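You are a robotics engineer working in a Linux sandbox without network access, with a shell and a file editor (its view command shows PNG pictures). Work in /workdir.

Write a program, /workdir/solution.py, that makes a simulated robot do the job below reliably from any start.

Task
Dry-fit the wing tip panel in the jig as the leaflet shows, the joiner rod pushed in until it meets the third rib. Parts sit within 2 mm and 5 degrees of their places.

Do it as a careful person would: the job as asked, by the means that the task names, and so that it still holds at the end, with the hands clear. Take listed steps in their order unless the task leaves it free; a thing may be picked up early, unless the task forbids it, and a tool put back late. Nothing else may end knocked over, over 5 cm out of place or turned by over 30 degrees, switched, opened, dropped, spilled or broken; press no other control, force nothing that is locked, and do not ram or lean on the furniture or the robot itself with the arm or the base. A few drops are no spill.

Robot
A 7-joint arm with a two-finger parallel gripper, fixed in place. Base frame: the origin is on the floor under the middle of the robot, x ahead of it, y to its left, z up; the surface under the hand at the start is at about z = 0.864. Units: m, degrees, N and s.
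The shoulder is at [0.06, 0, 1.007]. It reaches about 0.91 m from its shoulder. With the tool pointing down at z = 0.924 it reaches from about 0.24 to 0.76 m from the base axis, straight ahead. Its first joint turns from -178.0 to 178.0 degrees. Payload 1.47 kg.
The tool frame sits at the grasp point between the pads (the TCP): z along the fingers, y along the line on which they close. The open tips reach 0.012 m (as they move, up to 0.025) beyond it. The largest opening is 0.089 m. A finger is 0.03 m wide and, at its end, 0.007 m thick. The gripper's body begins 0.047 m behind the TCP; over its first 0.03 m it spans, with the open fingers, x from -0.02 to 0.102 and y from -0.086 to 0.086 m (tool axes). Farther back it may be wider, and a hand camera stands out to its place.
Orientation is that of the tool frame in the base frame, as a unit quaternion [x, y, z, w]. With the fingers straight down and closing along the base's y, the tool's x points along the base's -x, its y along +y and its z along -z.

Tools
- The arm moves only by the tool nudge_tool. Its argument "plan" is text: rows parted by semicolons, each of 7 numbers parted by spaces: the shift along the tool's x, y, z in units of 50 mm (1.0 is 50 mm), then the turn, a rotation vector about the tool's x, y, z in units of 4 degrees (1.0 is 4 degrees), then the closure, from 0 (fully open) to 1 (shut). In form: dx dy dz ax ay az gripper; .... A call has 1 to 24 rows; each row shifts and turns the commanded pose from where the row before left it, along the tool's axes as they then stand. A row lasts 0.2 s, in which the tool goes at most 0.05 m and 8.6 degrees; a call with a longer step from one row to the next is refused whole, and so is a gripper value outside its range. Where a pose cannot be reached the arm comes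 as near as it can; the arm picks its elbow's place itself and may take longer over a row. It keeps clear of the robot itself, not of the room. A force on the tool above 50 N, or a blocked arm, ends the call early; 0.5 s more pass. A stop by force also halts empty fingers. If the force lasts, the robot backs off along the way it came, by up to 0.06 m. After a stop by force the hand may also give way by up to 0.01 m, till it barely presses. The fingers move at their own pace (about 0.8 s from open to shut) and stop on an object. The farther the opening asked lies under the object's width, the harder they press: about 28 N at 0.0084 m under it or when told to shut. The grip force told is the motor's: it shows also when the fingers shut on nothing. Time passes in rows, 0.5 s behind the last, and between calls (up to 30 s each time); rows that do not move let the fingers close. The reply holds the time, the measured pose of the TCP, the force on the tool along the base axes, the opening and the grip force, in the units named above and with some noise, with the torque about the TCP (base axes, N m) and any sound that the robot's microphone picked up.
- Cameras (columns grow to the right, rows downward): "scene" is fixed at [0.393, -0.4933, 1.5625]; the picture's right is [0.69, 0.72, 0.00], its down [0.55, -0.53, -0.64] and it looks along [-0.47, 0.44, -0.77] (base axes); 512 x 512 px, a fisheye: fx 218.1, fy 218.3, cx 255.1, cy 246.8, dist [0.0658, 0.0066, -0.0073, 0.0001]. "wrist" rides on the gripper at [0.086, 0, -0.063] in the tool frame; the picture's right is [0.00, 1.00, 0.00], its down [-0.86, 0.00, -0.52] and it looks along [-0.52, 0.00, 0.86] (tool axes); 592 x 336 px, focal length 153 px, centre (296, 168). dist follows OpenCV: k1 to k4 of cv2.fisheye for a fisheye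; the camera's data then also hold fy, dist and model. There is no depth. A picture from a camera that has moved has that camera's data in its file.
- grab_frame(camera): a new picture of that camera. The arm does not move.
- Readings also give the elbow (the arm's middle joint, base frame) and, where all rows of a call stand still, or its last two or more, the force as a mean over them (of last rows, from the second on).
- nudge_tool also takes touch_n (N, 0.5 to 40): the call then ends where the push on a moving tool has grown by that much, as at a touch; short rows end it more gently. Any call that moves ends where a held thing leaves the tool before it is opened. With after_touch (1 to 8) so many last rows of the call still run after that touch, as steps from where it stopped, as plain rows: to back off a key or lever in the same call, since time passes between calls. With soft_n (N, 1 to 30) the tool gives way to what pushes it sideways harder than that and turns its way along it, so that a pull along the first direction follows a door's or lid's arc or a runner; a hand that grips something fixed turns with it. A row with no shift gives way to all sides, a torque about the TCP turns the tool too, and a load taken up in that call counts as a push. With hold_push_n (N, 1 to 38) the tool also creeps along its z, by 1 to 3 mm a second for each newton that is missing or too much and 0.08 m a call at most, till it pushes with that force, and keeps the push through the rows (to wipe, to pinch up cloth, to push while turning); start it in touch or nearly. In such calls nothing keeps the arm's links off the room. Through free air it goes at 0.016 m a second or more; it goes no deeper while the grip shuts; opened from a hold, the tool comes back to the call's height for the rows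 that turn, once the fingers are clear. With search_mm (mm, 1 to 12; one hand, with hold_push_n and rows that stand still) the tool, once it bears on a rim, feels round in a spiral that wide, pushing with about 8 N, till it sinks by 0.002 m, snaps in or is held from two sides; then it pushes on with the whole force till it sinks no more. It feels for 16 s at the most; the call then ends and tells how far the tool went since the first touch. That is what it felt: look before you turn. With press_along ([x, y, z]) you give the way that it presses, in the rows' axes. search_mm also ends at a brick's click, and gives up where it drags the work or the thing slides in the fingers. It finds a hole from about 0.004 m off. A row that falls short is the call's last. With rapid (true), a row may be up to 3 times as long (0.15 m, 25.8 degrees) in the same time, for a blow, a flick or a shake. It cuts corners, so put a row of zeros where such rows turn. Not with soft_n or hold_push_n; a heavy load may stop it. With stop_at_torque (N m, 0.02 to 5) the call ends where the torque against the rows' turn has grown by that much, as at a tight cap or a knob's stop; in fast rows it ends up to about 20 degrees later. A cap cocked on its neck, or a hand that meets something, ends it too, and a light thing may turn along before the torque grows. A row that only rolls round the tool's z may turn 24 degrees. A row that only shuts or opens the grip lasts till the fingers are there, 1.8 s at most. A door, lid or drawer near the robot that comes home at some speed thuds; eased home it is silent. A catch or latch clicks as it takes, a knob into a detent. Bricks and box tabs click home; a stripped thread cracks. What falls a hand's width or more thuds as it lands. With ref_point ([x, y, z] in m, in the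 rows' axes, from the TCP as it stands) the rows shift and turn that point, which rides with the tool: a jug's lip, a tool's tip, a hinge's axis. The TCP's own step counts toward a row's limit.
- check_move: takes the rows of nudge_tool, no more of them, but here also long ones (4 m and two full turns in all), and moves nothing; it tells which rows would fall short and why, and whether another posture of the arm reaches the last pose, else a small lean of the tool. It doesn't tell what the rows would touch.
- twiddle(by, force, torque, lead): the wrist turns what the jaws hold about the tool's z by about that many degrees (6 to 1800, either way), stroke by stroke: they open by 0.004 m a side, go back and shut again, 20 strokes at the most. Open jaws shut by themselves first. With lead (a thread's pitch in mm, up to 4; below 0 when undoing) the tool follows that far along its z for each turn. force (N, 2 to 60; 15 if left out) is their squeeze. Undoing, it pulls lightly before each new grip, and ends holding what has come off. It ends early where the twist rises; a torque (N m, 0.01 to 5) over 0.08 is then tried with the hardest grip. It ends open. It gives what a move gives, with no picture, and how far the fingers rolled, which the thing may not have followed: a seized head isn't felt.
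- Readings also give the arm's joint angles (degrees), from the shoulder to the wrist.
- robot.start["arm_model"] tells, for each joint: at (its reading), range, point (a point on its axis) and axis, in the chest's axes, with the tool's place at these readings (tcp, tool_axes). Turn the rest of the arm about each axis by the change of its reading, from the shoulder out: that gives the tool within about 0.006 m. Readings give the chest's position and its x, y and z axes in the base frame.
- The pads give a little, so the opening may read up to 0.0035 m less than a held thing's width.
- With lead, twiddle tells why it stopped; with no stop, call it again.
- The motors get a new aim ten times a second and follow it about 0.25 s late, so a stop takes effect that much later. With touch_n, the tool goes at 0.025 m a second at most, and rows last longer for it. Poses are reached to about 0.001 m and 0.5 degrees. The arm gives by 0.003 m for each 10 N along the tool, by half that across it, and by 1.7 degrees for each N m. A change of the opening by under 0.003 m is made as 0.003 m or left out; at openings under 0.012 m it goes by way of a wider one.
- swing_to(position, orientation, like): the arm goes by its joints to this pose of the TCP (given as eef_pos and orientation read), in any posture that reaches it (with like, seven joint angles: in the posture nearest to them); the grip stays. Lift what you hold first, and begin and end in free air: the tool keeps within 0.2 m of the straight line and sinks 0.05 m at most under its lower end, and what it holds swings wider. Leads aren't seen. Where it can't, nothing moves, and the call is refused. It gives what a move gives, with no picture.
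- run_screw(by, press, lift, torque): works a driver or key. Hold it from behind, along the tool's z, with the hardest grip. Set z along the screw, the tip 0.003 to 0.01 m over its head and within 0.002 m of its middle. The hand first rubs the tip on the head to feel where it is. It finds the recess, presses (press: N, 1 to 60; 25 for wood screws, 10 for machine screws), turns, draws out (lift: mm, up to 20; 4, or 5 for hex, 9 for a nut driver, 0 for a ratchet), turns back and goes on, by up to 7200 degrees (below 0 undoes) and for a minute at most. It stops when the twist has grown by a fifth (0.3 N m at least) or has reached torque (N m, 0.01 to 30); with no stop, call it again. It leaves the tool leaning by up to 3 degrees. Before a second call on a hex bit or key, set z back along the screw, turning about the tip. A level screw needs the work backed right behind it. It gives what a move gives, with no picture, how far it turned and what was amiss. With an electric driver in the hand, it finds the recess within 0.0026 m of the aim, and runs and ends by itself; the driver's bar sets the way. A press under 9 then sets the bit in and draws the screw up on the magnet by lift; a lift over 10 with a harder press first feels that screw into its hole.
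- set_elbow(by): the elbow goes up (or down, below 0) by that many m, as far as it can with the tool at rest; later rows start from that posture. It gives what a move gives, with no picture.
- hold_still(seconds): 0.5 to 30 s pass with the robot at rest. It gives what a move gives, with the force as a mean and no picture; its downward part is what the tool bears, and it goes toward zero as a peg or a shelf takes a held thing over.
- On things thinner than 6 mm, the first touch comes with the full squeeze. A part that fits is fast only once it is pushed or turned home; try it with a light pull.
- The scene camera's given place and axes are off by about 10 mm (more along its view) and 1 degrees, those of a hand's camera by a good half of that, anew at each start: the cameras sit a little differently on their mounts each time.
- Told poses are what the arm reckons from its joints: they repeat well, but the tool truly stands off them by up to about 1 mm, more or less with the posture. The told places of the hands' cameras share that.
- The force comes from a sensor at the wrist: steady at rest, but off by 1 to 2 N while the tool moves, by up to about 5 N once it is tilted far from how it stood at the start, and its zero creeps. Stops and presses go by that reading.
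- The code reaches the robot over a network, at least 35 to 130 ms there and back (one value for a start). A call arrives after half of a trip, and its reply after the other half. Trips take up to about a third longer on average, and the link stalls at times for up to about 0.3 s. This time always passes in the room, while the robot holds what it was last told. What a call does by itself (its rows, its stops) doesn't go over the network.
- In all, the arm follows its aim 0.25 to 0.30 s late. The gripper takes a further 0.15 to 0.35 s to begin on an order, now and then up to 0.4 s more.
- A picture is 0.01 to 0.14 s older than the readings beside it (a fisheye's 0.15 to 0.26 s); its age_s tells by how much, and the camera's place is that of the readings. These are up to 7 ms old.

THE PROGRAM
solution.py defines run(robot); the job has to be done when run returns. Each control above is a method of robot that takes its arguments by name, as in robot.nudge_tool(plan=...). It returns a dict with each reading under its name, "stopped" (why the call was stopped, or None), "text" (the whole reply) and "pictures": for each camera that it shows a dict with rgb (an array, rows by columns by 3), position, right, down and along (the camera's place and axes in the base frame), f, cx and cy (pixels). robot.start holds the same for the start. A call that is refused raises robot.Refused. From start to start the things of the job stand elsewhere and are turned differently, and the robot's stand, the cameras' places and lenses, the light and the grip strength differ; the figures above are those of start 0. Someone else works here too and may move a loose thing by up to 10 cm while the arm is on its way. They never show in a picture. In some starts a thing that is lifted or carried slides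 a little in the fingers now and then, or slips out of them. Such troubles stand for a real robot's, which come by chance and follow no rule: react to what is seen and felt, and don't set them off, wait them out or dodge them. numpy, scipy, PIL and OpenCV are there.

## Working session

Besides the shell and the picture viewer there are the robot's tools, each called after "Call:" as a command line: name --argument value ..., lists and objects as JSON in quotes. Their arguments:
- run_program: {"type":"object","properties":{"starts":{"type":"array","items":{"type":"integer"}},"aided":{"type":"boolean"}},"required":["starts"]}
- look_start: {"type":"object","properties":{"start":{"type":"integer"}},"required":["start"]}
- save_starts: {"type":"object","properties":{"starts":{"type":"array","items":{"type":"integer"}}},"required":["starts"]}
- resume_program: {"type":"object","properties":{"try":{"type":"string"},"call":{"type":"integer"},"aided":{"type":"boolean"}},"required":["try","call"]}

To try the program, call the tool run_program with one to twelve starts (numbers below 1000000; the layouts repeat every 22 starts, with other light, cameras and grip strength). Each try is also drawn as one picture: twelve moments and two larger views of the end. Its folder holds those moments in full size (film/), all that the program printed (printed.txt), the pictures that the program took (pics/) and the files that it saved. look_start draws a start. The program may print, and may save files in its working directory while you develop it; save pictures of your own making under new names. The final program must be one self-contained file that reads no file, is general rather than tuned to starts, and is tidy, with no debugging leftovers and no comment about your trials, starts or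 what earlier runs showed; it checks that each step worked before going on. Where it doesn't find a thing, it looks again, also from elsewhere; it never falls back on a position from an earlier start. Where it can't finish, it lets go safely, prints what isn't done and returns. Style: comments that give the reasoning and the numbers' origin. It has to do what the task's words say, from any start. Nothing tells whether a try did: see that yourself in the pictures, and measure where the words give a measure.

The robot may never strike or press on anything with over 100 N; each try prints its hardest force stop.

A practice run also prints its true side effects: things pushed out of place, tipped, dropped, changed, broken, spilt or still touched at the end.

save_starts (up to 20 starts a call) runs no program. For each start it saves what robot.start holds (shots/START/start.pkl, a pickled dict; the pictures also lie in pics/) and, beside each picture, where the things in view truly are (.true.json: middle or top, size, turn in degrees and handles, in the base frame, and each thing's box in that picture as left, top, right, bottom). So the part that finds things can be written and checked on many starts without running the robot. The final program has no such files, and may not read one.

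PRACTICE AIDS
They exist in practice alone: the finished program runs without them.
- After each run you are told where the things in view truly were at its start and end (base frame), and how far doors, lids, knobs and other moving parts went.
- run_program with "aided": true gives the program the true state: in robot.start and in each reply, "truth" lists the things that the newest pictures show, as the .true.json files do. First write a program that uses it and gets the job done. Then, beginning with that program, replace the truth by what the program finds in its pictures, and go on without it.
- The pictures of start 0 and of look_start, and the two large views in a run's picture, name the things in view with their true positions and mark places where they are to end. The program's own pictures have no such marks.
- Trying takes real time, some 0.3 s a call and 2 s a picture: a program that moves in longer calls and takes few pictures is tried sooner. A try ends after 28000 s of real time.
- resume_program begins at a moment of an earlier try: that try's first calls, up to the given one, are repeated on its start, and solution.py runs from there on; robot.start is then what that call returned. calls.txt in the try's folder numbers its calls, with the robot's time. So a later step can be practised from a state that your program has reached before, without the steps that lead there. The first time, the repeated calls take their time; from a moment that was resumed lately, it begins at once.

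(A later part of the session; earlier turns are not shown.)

```bash
cd /workdir; cat src/40_arm.py src/50_job.py
```

```text
# ---------------------------------------------------------------- moving

SHOULDER = np.array([60.0, 0.0])
FULL_OPENING = 88.8


def bearing(pose):
    """The direction from the shoulder to a pose."""
    x, y = pose[:2, 3] - SHOULDER
    return np.degrees(np.arctan2(y, x))


def wrist_turn(pose):
    """The hand's heading against the arm's; the last joint follows it, and ends at 175 degrees."""
    return wrap(angles(pose)[0] - bearing(pose))


def unwound(hand):
    """The same grip, turned the way round that leaves the wrist most room."""
    return min((hand, hand @ frame(yaw=180)), key=lambda hand: abs(wrist_turn(hand)))


def spare_reach(pose):
    """What is left of the arm's length. By the arm model, the wrist lies 272 mm behind the fingertips
    and 76 mm nearer the shoulder, and upper arm and forearm make 649 mm."""
    up = pose[:3, 2]
    out = pose[:3, 3] + 272 * up - [*SHOULDER, 1007]
    across = out - (out @ up) * up
    return 649 - norm(out - 76 * across / norm(across))


def leaning(pose, swivel=None, least=0):
    """The pose, tilted back as far as it takes to reach it: about the y axis of the swivel frame,
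    or else about the fingertips and straight toward the robot."""
    swivel = frame(*pose[:3, 3], bearing(pose)) if swivel is None else swivel
    for lean in range(least, 36):
        tilted = swivel @ frame(pitch=-lean) @ inv(swivel) @ pose
        if spare_reach(tilted) > 12:
            break
    return tilted


def above(pose, height):
    return frame(z=height) @ pose


class Arm:
    """Moves the hand frame. Rows count from the commanded pose, so that is kept as the aim."""

    def __init__(self, robot):
        self.robot = robot
        self.closure = 0.0
        self.hold(None)
        self.note(robot.start)
        self.aim = self.pose
        self.camera = Camera(robot.start["pictures"]["wrist"], self.pose)

    def note(self, reply):
        tool = np.eye(4)
        tool[:3, :3] = Rotation.from_quat(reply["orientation"]).as_matrix()
        tool[:3, 3] = 1000 * np.array(reply["eef_pos"])
        self.pose = tool @ inv(TOOL)
        self.opening = 1000 * reply["grip_width"]
        self.force = np.array(reply["contact_force"], float)
        self.torque = np.array(reply["torque"], float)
        self.reply = reply

    def fits(self, width):
        """Whether the fingers have shut on that width. The pads give by up to 0.6 mm, and the ribs differ by as much."""
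        return self.closure == 1 and abs(self.opening - width) < 1.5

    def hold(self, part, held=None):
        """From now on the fingers are watched. Held is the part's pose in the hand."""
        self.part, self.held, self.width = part, held, self.opening if part else None

    def check_hold(self):
        if self.part and not self.fits(self.width):
            # A part that has only turned between the pads stops them again; empty fingers run shut.
            part, held = self.part, self.held
            self.hold(None)
            self.grip(0)
            if self.fits(0):
                raise Dropped(part, self.pose @ held)
            self.hold(part, held)

    def look(self):
        picture = self.robot.grab_frame(camera="wrist")["pictures"]["wrist"]
        return View(self.camera, picture, self.pose, self.opening)

    def way_to(self, goal, stride):
        """Poses along the straight line. The wrist turns the way round that avoids its stop, and the
        lean is carried over apart from that turn, so that it keeps pointing at the robot."""
        start, end = (np.r_[pose[:3, 3], untwist(pose @ inv(level(pose)))[3:], angles(pose)[0]] for pose in (self.aim, goal))
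        end[6] = start[6] + wrap(bearing(goal) - bearing(self.aim)) + wrist_turn(goal) - wrist_turn(self.aim)
        count = int(max(norm(end[:3] - start[:3]) / stride, norm(end[3:] - start[3:]) / 8)) + 1
        return [twist(step[:6]) @ frame(yaw=step[6]) for step in np.linspace(start, end, count + 1)[1:]]

    def plan(self, poses):
        rows = []
        for before, after in zip([self.aim, *poses], poses):
            row = untwist(inv(before @ TOOL) @ after @ TOOL) / [50, 50, 50, 4, 4, 4]
            rows.append(" ".join(f"{value:.5f}" for value in (*row, self.closure)))
        return "; ".join(rows)

    def follow(self, poses, **options):
        """Runs through the poses, one row each. Tells why the robot stopped early, if it did."""
        for first in range(0, len(poses), 24):
            some = poses[first:first + 24]
            self.note(self.robot.nudge_tool(plan=self.plan(some), **options))
            if self.reply["stopped"]:
                # After a stop the commanded pose lies on the rows' line, as far along as the hand got.
                line = (between(*row, share) for row in zip([self.aim, *some], some) for share in np.linspace(-0.5, 1, 25))
                self.aim = min(line, key=lambda pose: norm(untwist(inv(pose) @ self.pose)))
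                break
            self.aim = some[-1]
        self.check_hold()
        return self.reply["stopped"]

    def go(self, goal, stride=40):
        """A move through free air. What it misses by tells how far the aim had drifted."""
        for _ in range(2):
            stopped = self.follow(self.way_to(goal, stride))
            miss = untwist(inv(goal) @ self.pose)
            if not stopped and norm(miss[:3]) < 2.5 and norm(miss[3:]) < 1.5:
                return
            if stopped:
                break
            self.square_up()
        raise Trouble(f"the arm did not get through ({stopped or 'out of reach'})")

    def swing(self, goal, like=None):
        """A move by the joints, as a rule into the posture with the elbow up and the wrist unwound."""
        tool = goal @ TOOL
        like = like or [bearing(goal), 10, 0, 90, 0, 80, -wrist_turn(goal)]
        self.note(self.robot.swing_to(position=(tool[:3, 3] / 1000).tolist(), like=[float(angle) for angle in like],
                                      orientation=Rotation.from_matrix(tool[:3, :3]).as_quat().tolist()))
        self.aim = self.pose if self.reply["stopped"] else goal
        self.check_hold()

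    def square_up(self):
        """Each touch leaves some doubt about the commanded pose. A swing on the spot sets it anew, where one is allowed."""
        with suppress(self.robot.Refused):
            self.swing(self.pose, self.reply["joint angles"])

    def lift_elbow(self):
        """The elbow drifts aside from move to move, which changes the arm's small errors and at last jams it.
        Where the upper arm has turned right over, only a swing well clear of the bench brings it back."""
        drift = abs(self.reply["joint angles"][2])
        if 20 < drift < 90:
            self.note(self.robot.set_elbow(by=0.2))
            print('   elbow', drift, self.reply["joint angles"][2], norm(untwist(inv(self.aim) @ self.pose)))  #D
        elif drift >= 90 and not self.part:
            aim = self.aim
            self.rise(aim[2, 3] + 100)
            with suppress(self.robot.Refused):
                self.swing(self.aim)
            self.go(aim)
            print('   elbow flipped', drift, self.reply["joint angles"][2])  #D

    def rise(self, z, stride=40):
        if self.aim[2, 3] < z - 0.5:
            self.go(leaning(above(self.aim, z - self.aim[2, 3])), stride)

    def travel(self, goal, clear):
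        """Up to a clear height, across and down; the way up is saved if the hand is over the goal already."""
        if norm((goal - self.aim)[:2, 3]) > 12 or norm(untwist(inv(goal) @ self.aim)[3:]) > 5:
            self.rise(clear)
        self.go(leaning(above(goal, max(min(clear, self.aim[2, 3]) - goal[2, 3], 0))))
        self.lift_elbow()
        if self.aim[2, 3] > goal[2, 3] + 0.5 and self.feel(goal, 6, 20):
            raise Trouble("the hand met something on its way down")

    def feel(self, goal, force, stride=5):
        """Moves till the push has grown by that force; tells whether it met something."""
        return bool(self.follow(self.way_to(goal, stride), touch_n=force))

    def touch(self, goal, force, stride=3):
        """As feel, for a measurement: noise may stop the hand in the air, but hardly twice in one place."""
        for _ in range(8):
            before = self.pose
            if not self.feel(goal, force, stride):
                return False
            if norm((self.pose - before)[:3, 3]) < 1:
                return True
        return False

    def set_opening(self, opening):
        self.closure = float(np.clip(1 - opening / FULL_OPENING, 0, 1))

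    def grip(self, opening):
        """Works the fingers with the arm at rest."""
        self.set_opening(opening)
        self.follow([self.aim] * 3)


# ---------------------------------------------------------------- the job

class Job:
    def __init__(self, robot):
        self.arm = Arm(robot)
        self.first_view = View(self.arm.camera, robot.start["pictures"]["wrist"], self.arm.pose, self.arm.opening)
        self.jig = None
        self.bench = BENCH_Z
        self.white = None                # the plan's colour in this camera
        self.stands = {}                 # the stands' poses as last seen, by name
        self.waiting = list(PARTS)       # parts that are still on their stands
        self.fitted = []                 # bodies in the jig's frame

    def jig_candidates(self):
        """White patches of the plan's size, from where the arm starts and then from all round."""
        arm, view = self.arm, self.first_view
        for turn in (0, 0, 50, -100, 150, -200):
            if view is None:
                arm.swing(frame(*SHOULDER, BENCH_Z + 300, bearing(self.first_view.hand) + turn) @ frame(400))
                view = arm.look()
            plane = Map(view, [*SHOULDER, BENCH_Z + BOARD], 900)
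            for contrast, pose in plane.patches(paper_white(plane.rgb), 330, 190, count=2):
                if contrast > 0.35 and norm(pose[:2, 3] - SHOULDER) < 750:
                    yield pose
            view = None

    def find_jig(self):
        arm = self.arm
        for rough in self.jig_candidates():
            arm.swing(frame(*rough[:2, 3], rough[2, 3] + 200, bearing(rough)) @ frame(-50))
            view = arm.look()
            plane = Map(view, rough[:3, 3], 330)
            rough = plane.patches(paper_white(plane.rgb), 330, 190)[0][1]
            # The blocks on the plan tell the root end from the tip.
            seen = max((self.spot_jig(view, rough @ frame(yaw=yaw), 3) for yaw in (0, 180)), key=lambda f: f.support)
            if seen.support > 0.55:
                return view, seen.pose
        raise Trouble("the jig is nowhere to be seen")

    def spot_jig(self, view, rough, turn):
        """Till it is measured, the camera may stand up to 15 mm off its told place, so the search is wide."""
        pose, _ = comb([view], rough, alone(JIG), (24, 24, 15, 0, 0, turn), (2, 2, 3, 1, 1, 1.5))
        return fit([view], pose, alone(JIG), (5, 5, 5, 1, 1, 1), reaches=(3, 2, 1.5, 1.25))

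    def survey(self):
        """Finds the jig, feels its height and measures the camera on it."""
        arm = self.arm
        view, rough = self.find_jig()
        views, seen = [view], [rough]
        rough = level(rough, BENCH_Z + BOARD)
        arm.set_opening(0)
        # Turning the hand shows where the camera stands, and moving it along the jig which way it faces.
        for x, y, z, yaw in ((0, -10, 70, 0), (-90, -20, 70, 90), (0, -10, 70, 180), (110, -20, 70, 90), (50, 0, 25, 90)):
            arm.go(leaning(rough @ frame(x, y, z, yaw)))
            view = arm.look()
            found = self.spot_jig(view, seen[-1], 1)
            print('   jig', six(inv(seen[-1]) @ found.pose), found.support)  #D
            if found.support > 0.5:
                views.append(view)
                seen.append(found.pose)
        if len(views) < 5:
            raise Trouble("the jig was lost from sight")
        if not arm.touch(rough @ frame(50, 0, -12, 90), 1.5):
            raise Trouble("the fingertips did not meet the plan")
        height = arm.pose[2, 3] + tip_height(arm.opening)
        self.jig = level(calibrate(arm.camera, views, seen, height))
        print('   survey', six(self.jig), untwist(inv(arm.camera.told) @ arm.camera.mount))  #D
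        self.bench = height - BOARD
        self.white = np.median(Map(views[0], self.jig[:3, 3], 60).rgb, axis=(0, 1))
        arm.rise(height + 60)
        arm.square_up()

    # ------------------------------------------------------------ finding the parts

    def load(self, stand):
        """A stand with the parts that are still on it."""
        bodies = [Body(part.shape, part.stored) for part in self.waiting if part.stand is stand]
        return bodies + (alone(stand.shape) if stand.shape else [])

    def spot(self, view, stand):
        """The two fits by which a view seems most to show that stand, the better first."""
        plane = Map(view, [*view.eye[:2, 3], self.bench + stand.height], 350)
        likeness = (stand_blue if stand.shape else balsa_pale)(plane.rgb / self.white)
        known = [(self.jig, (330, 190))] + [(self.stands[other.name], other.extent) for other in STANDS
                                            if other is not stand and other.name in self.stands]
        for pose, extent in known:
            likeness[plane.within(pose, extent)] = 0
        found = []
        for contrast, patch in plane.patches(likeness, *stand.patch):
            for yaw in stand.yaws if contrast > 0.12 else ():
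                rough = level(patch, self.bench) @ frame(yaw=yaw)
                pose, _ = comb([view], rough, self.load(stand), (36, 30, 0, 0, 0, 12), 2)
                seen = fit([view], pose, self.load(stand), (4, 4, 0.3, 0.1, 0.1, 3), reaches=(3, 2, 1.5, 1.25))
                # The block's outline is plain enough to fit the sticks too, so it has to be pale all over as well.
                colours = likeness[plane.within(seen.pose @ frame(yaw=yaw), stand.patch) & plane.shown]
                if stand.shape or colours.sum() > 0.5 * len(colours):
                    found.append(seen)
        print('   spotted', stand.name, np.round(sorted(seen.support for seen in found), 2))  #D
        return sorted(found, key=lambda seen: -seen.support)[:2]

    def sightings(self, stand):
        """Where a stand may be: where it was seen last, then what shows clearly from places round the jig,
        and at last what showed only faintly. A true sighting has 0.7 or more of its edges, a false one seldom 0.65."""
        arm, faint = self.arm, []
        spots = [self.jig @ frame(x, y) for x, y in
                 ((0, -190), (270, -90), (-270, -130), (-330, -20), (250, 40), (-150, -220), (150, -220), (-430, -130))]
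        if stand.name in self.stands:
            yield self.stands[stand.name]
            spots.insert(0, self.stands.pop(stand.name))
        for spot in spots:
            arm.set_opening(FULL_OPENING)
            arm.travel(leaning(frame(*spot[:2, 3], self.bench + 170, bearing(spot)) @ frame(-50)), self.bench + CLEAR)
            for seen in self.spot(arm.look(), stand):
                if seen.support > 0.68:
                    yield seen.pose
                elif seen.support > 0.5:
                    faint.append(seen)
        yield from [seen.pose for seen in sorted(faint, key=lambda seen: -seen.support)[:5]]

    def grip_on(self, part, pose):
        """The hand's pose on a part. The rod is taken by its nearer end. The tip block may lie any way
        round and far off; it is then taken low, with the camera outward, to be set down again nearer."""
        if part is JOINER_ROD:
            return leaning(max((pose @ frame(yaw=yaw) @ part.grip for yaw in (0, 180)), key=spare_reach))
        grip = pose @ part.grip
        if part is BLOCK and (spare_reach(grip) < 12 or abs(wrist_turn(grip)) > 150):
            grip = unwound(pose @ frame(0, -10, 14, 90))
        return leaning(grip)

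    def which_way(self, rough):
        """Seen along its length the block looks much the same from either end, so it is looked at from the side."""
        arm = self.arm
        arm.set_opening(0)
        arm.travel(leaning(unwound(above(rough, CLEAR))), self.bench + CLEAR)
        view, block = arm.look(), alone(TIP_BLOCK)
        ways = (comb([view], rough @ turn, block, (9, 12, 0, 0, 0, 4), 1.5)[0] for turn in (frame(), frame(0, -7, 0, 180)))
        return max((fit([view], way, block, (3, 3, 1, 0.2, 0.2, 2)) for way in ways), key=lambda seen: seen.support)

    def visit(self, part):
        """Brings the hand over a part's place on its stand. Gives the view from there and the stand's pose in it."""
        arm, load = self.arm, self.load(part.stand)
        for rough in self.sightings(part.stand):
            known = rough is self.stands.get(part.stand.name)
            if part is BLOCK:
                seen = self.which_way(rough)
                print('   flips', seen.support)  #D
                if seen.support < 0.55:
                    continue
                rough = level(seen.pose, rough[2, 3])
            arm.set_opening(part.width + part.play)
            arm.travel(leaning(above(self.grip_on(part, rough @ part.stored), 45)), self.bench + CLEAR)
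            view = arm.look()
            # The search spans more than the 28 mm from slot to slot, by which the holder is easily mistaken.
            pose, _ = comb([view], rough, load, (36, 8, 0, 0, 0, 3), 1)
            stand = fit([view], pose, load, (3, 3, 1, 0.2, 0.2, 1))
            print(part.name, 'stand', six(inv(rough) @ stand.pose), stand.support)  #D
            # An emptied stand has few clear edges, so fewer will do if they lie where they were before.
            if stand.support > (0.42 if known and norm(untwist(inv(rough) @ stand.pose)) < 4 else 0.6):
                self.stands[part.stand.name] = level(stand.pose, rough[2, 3])
                return view, stand.pose
        raise Trouble(f"the {part.stand.name} is nowhere to be seen")

    def in_place(self, views, part, stand):
        """A part as it lies in its place on a stand. It has little play there, except along its length."""
        core = core_of(part.shape)
        body = [Body(part.shape, inv(core))]
        others = placed(stand, [body for body in self.load(part.stand) if body.pose is not part.stored])
        pose, _ = comb(views, stand @ part.stored @ core, body, (10, 1, 0, 0, 0, 0), 0.5, others)
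        seen = fit(views, pose, body, (1, 1, 0.3, 0.2, 0.3, 0.5), others)
        print('   part', six(inv(stand @ part.stored @ core) @ seen.pose), seen.support)  #D
        return Fit(level(seen.pose @ inv(core)), seen.support)

    def sort_ribs(self):
        """The ribs in the order of their stations: the two bored ones, which are dark, come first."""
        view, holder = self.visit(HELD_RIBS[1])
        # Green over red on a rib's back is 0.7 for the dark plywood and 0.8 for balsa, in light or shade.
        back = np.linspace([0, 30, 19], [0, 60, 10.2], 20)
        colours = [np.median(sample(view.image, view.pixels(carry(holder @ rib.stored, back))[None])[0], axis=0) / self.white
                   for rib in HELD_RIBS]
        order = np.argsort([green / red for red, green, _ in colours])
        return [HELD_RIBS[slot] for slot in (*sorted(order[:2]), *sorted(order[2:]))]

    # ------------------------------------------------------------ taking and letting go

    def close_on(self, grip, opening, beyond=0):
        """Comes down to a grip with the fingers that far apart, and shuts them unless something is in the way."""
        arm = self.arm
        arm.set_opening(opening)
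        arm.travel(leaning(above(grip, 28)), self.bench + CLEAR)
        if not arm.feel(above(grip, -beyond), 3) or arm.pose[2, 3] < grip[2, 3] + 2 + beyond:
            arm.grip(0)
        print('   grip', arm.opening, arm.force, six(inv(grip) @ arm.pose))  #D

    def lift(self, part, held):
        arm = self.arm
        arm.hold(part, held)
        arm.go(leaning(above(arm.aim, 25)), 8)
        arm.rise(self.bench + CLEAR)

    def take(self, part, pose):
        """Takes a part that lies at that pose and lifts it clear. Tells whether the fingers got it."""
        arm = self.arm
        grip = self.grip_on(part, pose)
        if part is JOINER_ROD and (inv(pose) @ grip)[0, 3] > 0:
            pose = pose @ frame(yaw=180)
        self.close_on(grip, part.width + part.play)
        if not arm.fits(part.width):
            self.release(part.width + part.play)
            return False
        # The jaws centre the part and square it; its place along and between them stays as it lay.
        hold = inv(pose) @ arm.pose
        square = frame(yaw=90 * round(angles(hold)[0] / 90))
        hold = inv(square) @ hold
        self.waiting = [other for other in self.waiting if other is not part]
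        self.lift(part, inv(square @ frame(hold[0, 3], 0, hold[2, 3], pitch=angles(hold)[1])))
        return True

    def pick(self, part):
        """Fetches a part from its stand. If it is not seen there, or the fingers miss it, it is searched for."""
        for attempt in range(4):
            try:
                view, stand = self.visit(part)
            except Trouble:
                if part is BLOCK:
                    raise
                # The stand may not have been recognised because the part is gone from it.
                self.waiting = [other for other in self.waiting if other is not part]
                view, stand = self.visit(part)
            seen = self.in_place([view], part, stand)
            if self.take(part, seen.pose if seen.support > 0.28 and attempt % 2 == 0 else self.recover(part, seen.pose)):
                return
        raise Trouble(f"the fingers did not get hold of the {part.name}")

    def release(self, opening):
        self.arm.hold(None)
        self.arm.grip(opening)
        self.withdraw()

    def withdraw(self):
        arm = self.arm
        arm.follow(arm.way_to(above(arm.aim, 25), 10))
        arm.square_up()
        arm.rise(self.bench + CLEAR)
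```

```bash
cd /workdir; cat src/55_recover.py
```

```text
    # ------------------------------------------------------------ bringing back what has strayed

    def surroundings(self):
        """All that is known to stand on the bench."""
        bodies = placed(self.jig, alone(JIG + BUILDING_BOARD) + self.fitted)
        for stand in STANDS:
            if stand.name in self.stands:
                bodies += placed(self.stands[stand.name], self.load(stand))
        return bodies

    def look_over(self, line):
        """Three views that step across a line toward the jig. They keep away from the shelves beyond the tip end
        of the bench, and from the leaflet's ledge."""
        arm, views = self.arm, []
        arm.set_opening(0)
        for aside in np.copysign([0, 40, 80], (inv(line) @ self.jig)[1, 3]):
            spot = self.jig @ frame(*np.clip(carry(inv(self.jig) @ line, [0, aside, 0])[:2], (-480, -280), (390, 60)))
            arm.travel(leaning(frame(*spot[:2, 3], self.bench + 85, bearing(spot)) @ frame(-40)), self.bench + CLEAR)
            views.append(arm.look())
        return views

    def covered(self, points):
        """Which of these points would meet something on their way straight down from above."""
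        met = np.zeros(len(points), bool)
        for body in self.surroundings():
            for prism in body.shape:
                met |= prism.blocks(carry(inv(body.pose), points), np.tile(body.pose[2, :3], (len(points), 1)))
        return met

    def could_rest(self, part, pose):
        """Whether a part could lie like that: not sunk in the bench, and with its middle between the places where it
        bears on something. The pictures tell its place to about 3 mm."""
        points, aside = carry(pose, points_on(part.shape)), level(pose @ core_of(part.shape))[:3, 1]
        borne = points[:, 2] < self.bench + 4
        for step in (-3, 0, 3):
            borne |= self.covered(points + step * aside - [0, 0, 4])
        if not borne.any() or points[:, 2].min() < self.bench - 3.5:
            return False
        footing = cv2.convexHull(points[borne, :2].astype(np.float32))
        return cv2.pointPolygonTest(footing, points[:, :2].mean(axis=0).tolist(), True) > -1.5

    def back_in_place(self, views, part):
        """The part as it is seen in its place. What has dropped on its stand may have shifted that, too."""
        stand, load = part.stand, self.load(part.stand)
        rough, _ = comb(views, self.stands[stand.name], load, (8, 8, 0, 0, 0, 4), 1, most=120)
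        seen = fit(views, rough, load, (2, 2, 0.5, 0.1, 0.1, 1))
        print('   stand', six(inv(self.stands[stand.name]) @ seen.pose), seen.support)  #D
        if seen.support < 0.55:
            return seen
        self.stands[stand.name] = level(seen.pose, self.bench)
        return self.in_place(views, part, seen.pose)

    def search(self, part, pose):
        """Finds a part that was last at that pose. A find counts for less if it is far from there, or if nothing
        known would hold it up. A clear one scores 0.33 or more; a fainter one is taken when all looks are spent."""
        core = core_of(part.shape)
        last = level(pose @ core)
        lines = [last @ frame(*move) for move in ((0, 0), (0, 0, 0, 180), (0, 90), (0, -90), (0, 0, 0, 90), (0, 0, 0, -90))]
        lines.insert(1, self.stands[part.stand.name] @ part.stored @ core)
        best, score = None, 0.22
        while lines:
            line = lines.pop(0)
            views = self.look_over(line)
            if part.stand.shape and (seen := self.back_in_place(views, part)).support > 0.6:
                return seen.pose
            known, before = self.surroundings(), score
            for view in views:
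                view.overlook(known)
            over_jig = np.all(np.abs((inv(self.jig) @ line)[:2, 3]) < (165, 80))
            for first in range(3):
                for found, clear in seek(views[first:] + views[:first], level(line, self.bench + BOARD * over_jig), part.shape, known):
                    clear *= 1 - 0.25 * ramp(norm((found @ core - last)[:2, 3]), 30, 120)
                    clear *= 1 if self.could_rest(part, found) else 0.6
                    if clear > score:
                        best, score = found, clear
                print('   seek', six(inv(self.jig) @ (pose if best is None else best) @ core), score)  #D
                if score > 0.45:
                    break
            if best is not None and norm(untwist(inv(line) @ level(best @ core))[[1, 5]]) < 30:
                if score > 0.33:
                    return best
            elif score > before:
                lines.insert(0, level(best @ core))              # a second look, from right over it
        if best is None:
            raise Trouble(f"the {part.name} is nowhere to be seen")
        return best

    def hindrance(self, hand, opening):
        """How much stands in the fingers' way as they come down to that pose and shut. What they would merely
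        come to rest on in the last 2.5 mm does not count. The camera's housing has to keep off the leaflet's ledge."""
        profile = [(y, 0) for y in np.arange(8.4, -opening / 2, -2.8)] + [(11.2, 7), (14, 7), (16.8, 20), (19.6, 30)]
        fingers = [(x, side * (opening / 2 + y), z + 2.5) for x in np.linspace(-16.5, 16.5, 12) for side in (1, -1) for y, z in profile]
        overhang = carry(inv(self.jig) @ hand, [(102, -25, 80), (102, 25, 80)])[:, 1].max() - LEDGE
        return self.covered(carry(hand, fingers)).sum() + 10 * max(overhang, 0)

    def roomiest_grip(self, part, pose, line):
        """The hand's pose and opening across a part that lies along that line, where the fingers find most room.
        A rib's round nose would slip out of them and its tail's tip would turn, so they keep off the ends."""
        points, grips = carry(inv(line) @ pose, points_on(part.shape)), []
        reach = np.copysign(size_of(part.shape)[0] / 2 - 17, (inv(line) @ pose @ core_of(part.shape))[0, 0])
        for play, depth, x in product((12, 8), (14, 7), sorted(reach * np.linspace(-0.5, 1, 19), key=abs)):
            section = points[np.abs(points[:, 0] - x) < 16]
            low, high = section.min(axis=0), section.max(axis=0)
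            z = max(low[2] - 0.7, high[2] - depth, self.bench + 0.7 - line[2, 3])
            grips.append((leaning(unwound(line @ frame(x, (low[1] + high[1]) / 2, z))), high[1] - low[1] + play))
        return min(grips, key=lambda grip: self.hindrance(*grip))

    def pin_down(self, part, line):
        """Sets the shut fingertips on the middle of a part that lies on its side. Tells how much higher it is than it seemed."""
        arm = self.arm
        top = size_of(part.shape)[1] / 2 - tip_height(0)
        hands = (leaning(unwound(line @ frame(0, y, top, yaw))) for yaw in (0, 90) for y in (0, 4, -4, 8, -8))
        hand = min(hands, key=lambda hand: self.hindrance(hand, 0))
        arm.set_opening(0)
        arm.travel(leaning(above(hand, 15)), self.bench + CLEAR)
        arm.touch(above(hand, -8), 1.5)
        print('   pinned', six(inv(hand) @ arm.pose), arm.force)  #D
        return arm.pose[2, 3] - hand[2, 3]

    def drag_clear(self, part, pose, line):
        """Draws the pinned part to where the fingers find room beside it, if they do not as it lies. Gives the shift.
        The part follows the fingertips for about two thirds of their way."""
        arm = self.arm

        def crowding(move):
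            shift, stroke = (line @ frame(*share * move) @ inv(line) for share in (1, 1.4))
            return (self.hindrance(*self.roomiest_grip(part, shift @ pose, shift @ line)) + self.hindrance(stroke @ arm.pose, 0)
                    + self.covered(carry(above(shift @ pose, 2.5), points_on(part.shape))).sum())

        moves = np.array(list(product((0, 15, -15, 30, -30), (0, 6, -6, 12, -12))))
        move = min(sorted(moves, key=norm), key=crowding)
        if move.any():
            arm.follow(arm.way_to(line @ frame(*1.4 * move) @ inv(line) @ arm.aim, 3), hold_push_n=3)
            print('   drag', move, crowding(move), six(inv(line) @ arm.pose), arm.force, arm.reply['stopped'])  #D
        self.withdraw()
        return move

    def set_down(self, goal, held, moves=()):
        """Brings the frame that the hand holds down to the goal and lets go."""
        arm = self.arm
        arm.travel(above(goal, 20) @ inv(held), self.bench + CLEAR)
        self.seat(goal, held, moves, 3, beyond=5)
        self.release(arm.opening + 9)

    def set_aside(self):
        """Brings the hand clear; what it holds is first set down right where it is."""
        arm = self.arm
        if arm.part:
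            arm.hold(None)
            arm.feel(above(arm.aim, self.bench - arm.aim[2, 3]), 2)
        self.release(arm.opening + 9)

    def stow(self):
        """Sets the held part down in its place on its stand, and gives that place. The tip block's is from then on
        the floor of the emptied rib holder, which is free and within easy reach."""
        arm, part = self.arm, self.arm.part
        if part is BLOCK:
            rests = (self.stands[RIBS.name] @ frame(0, -6, 7.7, yaw) for yaw in (90, -90))
            self.stands[BARE.name] = max(rests, key=lambda pose: (inv(self.jig) @ pose @ inv(arm.held))[0, 0])
        goal = self.stands[part.stand.name] @ part.stored
        if part.shape in (SPAR, TOP_SPAR, DOWEL, ROD):           # these are the same either way round
            goal = min((goal, goal @ frame(yaw=180)), key=lambda goal: abs(wrist_turn(goal @ inv(arm.held))))
        core = core_of(part.shape)
        self.set_down(goal @ core, arm.held @ core, [1.5 * ACROSS, ROUND, 2.5 * ACROSS])
        self.waiting.append(part)
        return goal

    def prop_rib(self):
        """Leans a rib that is held by its edges on the board's front edge, and pushes its foot toward the board,
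        which raises it. Gives a frame on that edge, with y pointing over the board, and the rib's pose."""
        arm, core, slope = self.arm, core_of(RIB), 35
        # The fingertips' plane runs through the edge. The lower finger, 7.5 mm thick, all but touches the bench as
        # it opens, so that the foot cannot skid away.
        opening = arm.opening + 6
        down = (BOARD - 0.5) / np.sin(np.radians(slope)) - 7.5 - opening / 2
        crown_up = frame(yaw=0 if arm.held[1, 2] > 0 else 180)
        lying = crown_up @ arm.held @ core
        letting_go = frame(roll=slope) @ frame(-lying[0, 3], -down) @ crown_up
        # The fingers push with their narrow side, which is flat all the way up, and pass over the stick rest's floor.
        pushing = frame(0, -42, 4 - BOARD, 90)

        def crowding(edge):
            return (self.hindrance(edge @ letting_go, opening) + self.hindrance(edge @ pushing, 0)
                    + self.hindrance(edge @ frame(0, -2, 0.7), 14)
                    + self.covered(carry(above(edge @ letting_go @ arm.held, 2), points_on(RIB))).sum())

        edge = min((self.jig @ frame(x, FRONT_EDGE) for x in sorted(range(-90, 91, 5), key=abs)), key=crowding)
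        arm.travel(above(edge @ letting_go, 15), self.bench + CLEAR)
        arm.feel(edge @ letting_go, 2, 3)
        print('   prop', six(inv(self.jig) @ edge), crowding(edge), bool(arm.reply['stopped']), six(inv(edge @ letting_go) @ arm.pose), arm.force)  #D
        self.release(opening)

        arm.set_opening(0)
        arm.travel(leaning(unwound(edge @ pushing)), self.bench + CLEAR)
        # The fingers rise with the foot, lest it jam, and leave the rib leaning by 15 degrees.
        for y, z in ((11, 0), (9.8, 3)):
            arm.follow(arm.way_to(edge @ frame(0, y, z) @ inv(edge) @ arm.aim, 1.5))
        print('   pushed', bool(arm.reply['stopped']), six(inv(edge) @ arm.pose), arm.force)  #D
        arm.follow([edge @ frame(0, -3) @ inv(edge) @ arm.aim])
        self.withdraw()
        return edge, edge @ frame(0, -2, 13.5 - BOARD, 180 * round(angles(lying)[0] / 180)) @ inv(core)

    def prop_spar(self):
        """Lays the spar, which is held by its edges, on the clamps, clear of the root post. Between two of them one finger
        pushes it back till its foot tips onto the plan, and the other then pushes the foot in. Gives as prop_rib does."""
        arm, held = self.arm, self.arm.held @ core_of(SPAR)
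        edge = self.jig @ frame(35, SPAR_Y + 11, 8.8, 180)
        self.set_down(edge @ frame(0, 3, 1.5), frame(*held[:3, 3], 0 if held[1, 2] > 0 else 180))
        arm.set_opening(30)
        arm.travel(leaning(unwound(edge @ frame(0, 3, -8))), self.bench + CLEAR)
        arm.grip(21)
        start = arm.aim
        for y in (-6.5, 2, -1):
            arm.feel(edge @ frame(0, y) @ inv(edge) @ start, 12, 2)
            print('   pushed', bool(arm.reply['stopped']), six(inv(edge) @ arm.pose), arm.force)  #D
        return edge, edge @ frame(0, -2, -8.8)

    def take_by_faces(self, part):
        """Changes from a grip on the edges of a rib or the spar to one on its faces. Tells where the part was left."""
        edge, pose = self.prop_rib() if part.shape is RIB else self.prop_spar()
        self.close_on(leaning(unwound(edge @ frame(0, -2, 0.7 if part.shape is RIB else -4))), 16)
        if self.arm.fits(part.width):
            self.lift(part, inv(self.arm.pose) @ pose)
        else:
            self.release(16)
        return pose

    def stand_up(self, line, side):
        """Stands the tip block up from its side. The hand takes it leaning 18 degrees one way and ends leaning 40
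        the other, which is past the 47 degrees at which the block tips onto its underside."""
        arm, (_, thickness, height), core = self.arm, size_of(TIP_BLOCK), core_of(TIP_BLOCK)
        # One fingertip meets the crown low down, and the other pad the far upper edge, 30 mm from it.
        grip = unwound(line @ frame(-20 * side, -height / 2, 6.5 - thickness / 2, roll=18) @ frame(0, 15))
        self.close_on(grip, 40)
        if not 25 < arm.opening < 33:
            self.release(40)
            return
        hinge = inv(grip) @ line @ frame(0, height / 2, -thickness / 2)
        goal = self.stands[RIBS.name] @ frame(0, 8, 7.7, 180)
        arm.hold(BLOCK, inv(grip) @ line @ inv(core))
        arm.go(above(arm.aim, 12), 8)
        # Leaning so far the wrist may be stretched straight, and then falls short by a few mm that do not matter here.
        with suppress(Trouble):
            arm.go(above(goal, 12) @ frame(roll=-58) @ inv(hinge))
        arm.feel(above(goal, -6) @ frame(roll=-58) @ inv(hinge), 2, 3)
        print('   hinge', six(inv(goal) @ arm.pose @ hinge))  #D
        arm.hold(None)
        arm.grip(38)
        arm.follow(arm.way_to(arm.aim @ frame(z=30), 3))
        self.withdraw()

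    def bring_back(self, part, pose):
        """The next move that brings a strayed part nearer to its place. Tells about where it lies then."""
        arm, core = self.arm, core_of(part.shape)
        yaw, pitch, roll = angles(pose @ core)
        upright = frame(*(pose @ core)[:3, 3], yaw, pitch)
        # The line runs along the part, in the sense that has a fallen part's top on its right.
        side = 1 if roll > 0 else -1
        line = upright @ frame(yaw=90 - 90 * side)
        if part is BLOCK:
            # A fallen tip block is first laid on the floor of the emptied rib holder, and turned up there.
            bed = self.stands[RIBS.name] @ frame(0, -6, 7.7 + part.width / 2, 180)
            print('   off the bed', six(inv(bed) @ line), roll)  #D
            if abs(roll) > 75 and np.all(np.abs(untwist(inv(bed) @ line)[[0, 1, 2, 5]]) < (30, 8, 4, 10)):
                self.stand_up(level(line), side)
                return pose
        line, flat = level(line), abs(roll) > 70
        if flat:
            # The pictures tell its height and roll too roughly for a grip on 3 mm of edge.
            higher = self.pin_down(part, line)
            pose, line = above(frame(*line[:3, 3], yaw, pitch, 90 * side) @ inv(core), higher), above(line, higher)
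            move = self.drag_clear(part, pose, line) if abs(higher) < 6 else np.zeros(2)
            if move.any() or abs(higher) >= 6:
                return line @ frame(*move) @ inv(line) @ pose
        grip, opening = self.roomiest_grip(part, pose, line)
        print('   grab', six(inv(line) @ grip), opening, self.hindrance(grip, opening))  #D
        self.close_on(grip, opening, 0 if flat else 2.5)
        if arm.closure < 1 or arm.opening < (6 if flat else 1.5):
            self.release(opening)
            return pose
        # The jaws centre the part, and so make its place between them as it was seen.
        grip = above(grip, arm.pose[2, 3] - grip[2, 3])
        if part is BLOCK:
            self.lift(part, inv(grip) @ pose)
            self.set_down(bed, inv(grip) @ line)
            return bed @ inv(line) @ pose
        if part.shape in (RIB, SPAR) and not arm.fits(part.width):
            self.lift(part, inv(grip) @ pose)
            pose = self.take_by_faces(part)
        else:
            self.lift(part, inv(grip) @ upright @ inv(core))
        return self.stow() if arm.part else pose

    def recover(self, part, pose):
        """Brings a part that has dropped or been moved back onto its stand. Gives its pose there."""
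        core, length = core_of(part.shape), size_of(part.shape)[0]
        for _ in range(8):
            self.waiting = [other for other in self.waiting if other is not part]
            pose = self.search(part, pose)
            if part is BLOCK:
                self.stands[BARE.name] = level(pose)
            ends = carry(inv(self.stands[part.stand.name] @ part.stored @ core) @ pose @ core, np.outer((1, -1), (length / 2, 0, 0)))
            if pose[2, 2] > 0.97 and np.all(np.abs(ends) < (length / 2 + 11, 2.5, 2.5)):
                self.waiting.append(part)
                return level(pose)
            try:
                pose = self.bring_back(part, pose)
            except Dropped as drop:
                print('DROPPED again', drop)  #D
                pose = drop.pose
            except Trouble:
                print('TROUBLE', traceback.format_exc())  #D
                pose = self.arm.pose @ self.arm.held if self.arm.part else pose
                self.set_aside()
        raise Trouble(f"the {part.name} could not be brought back")
```

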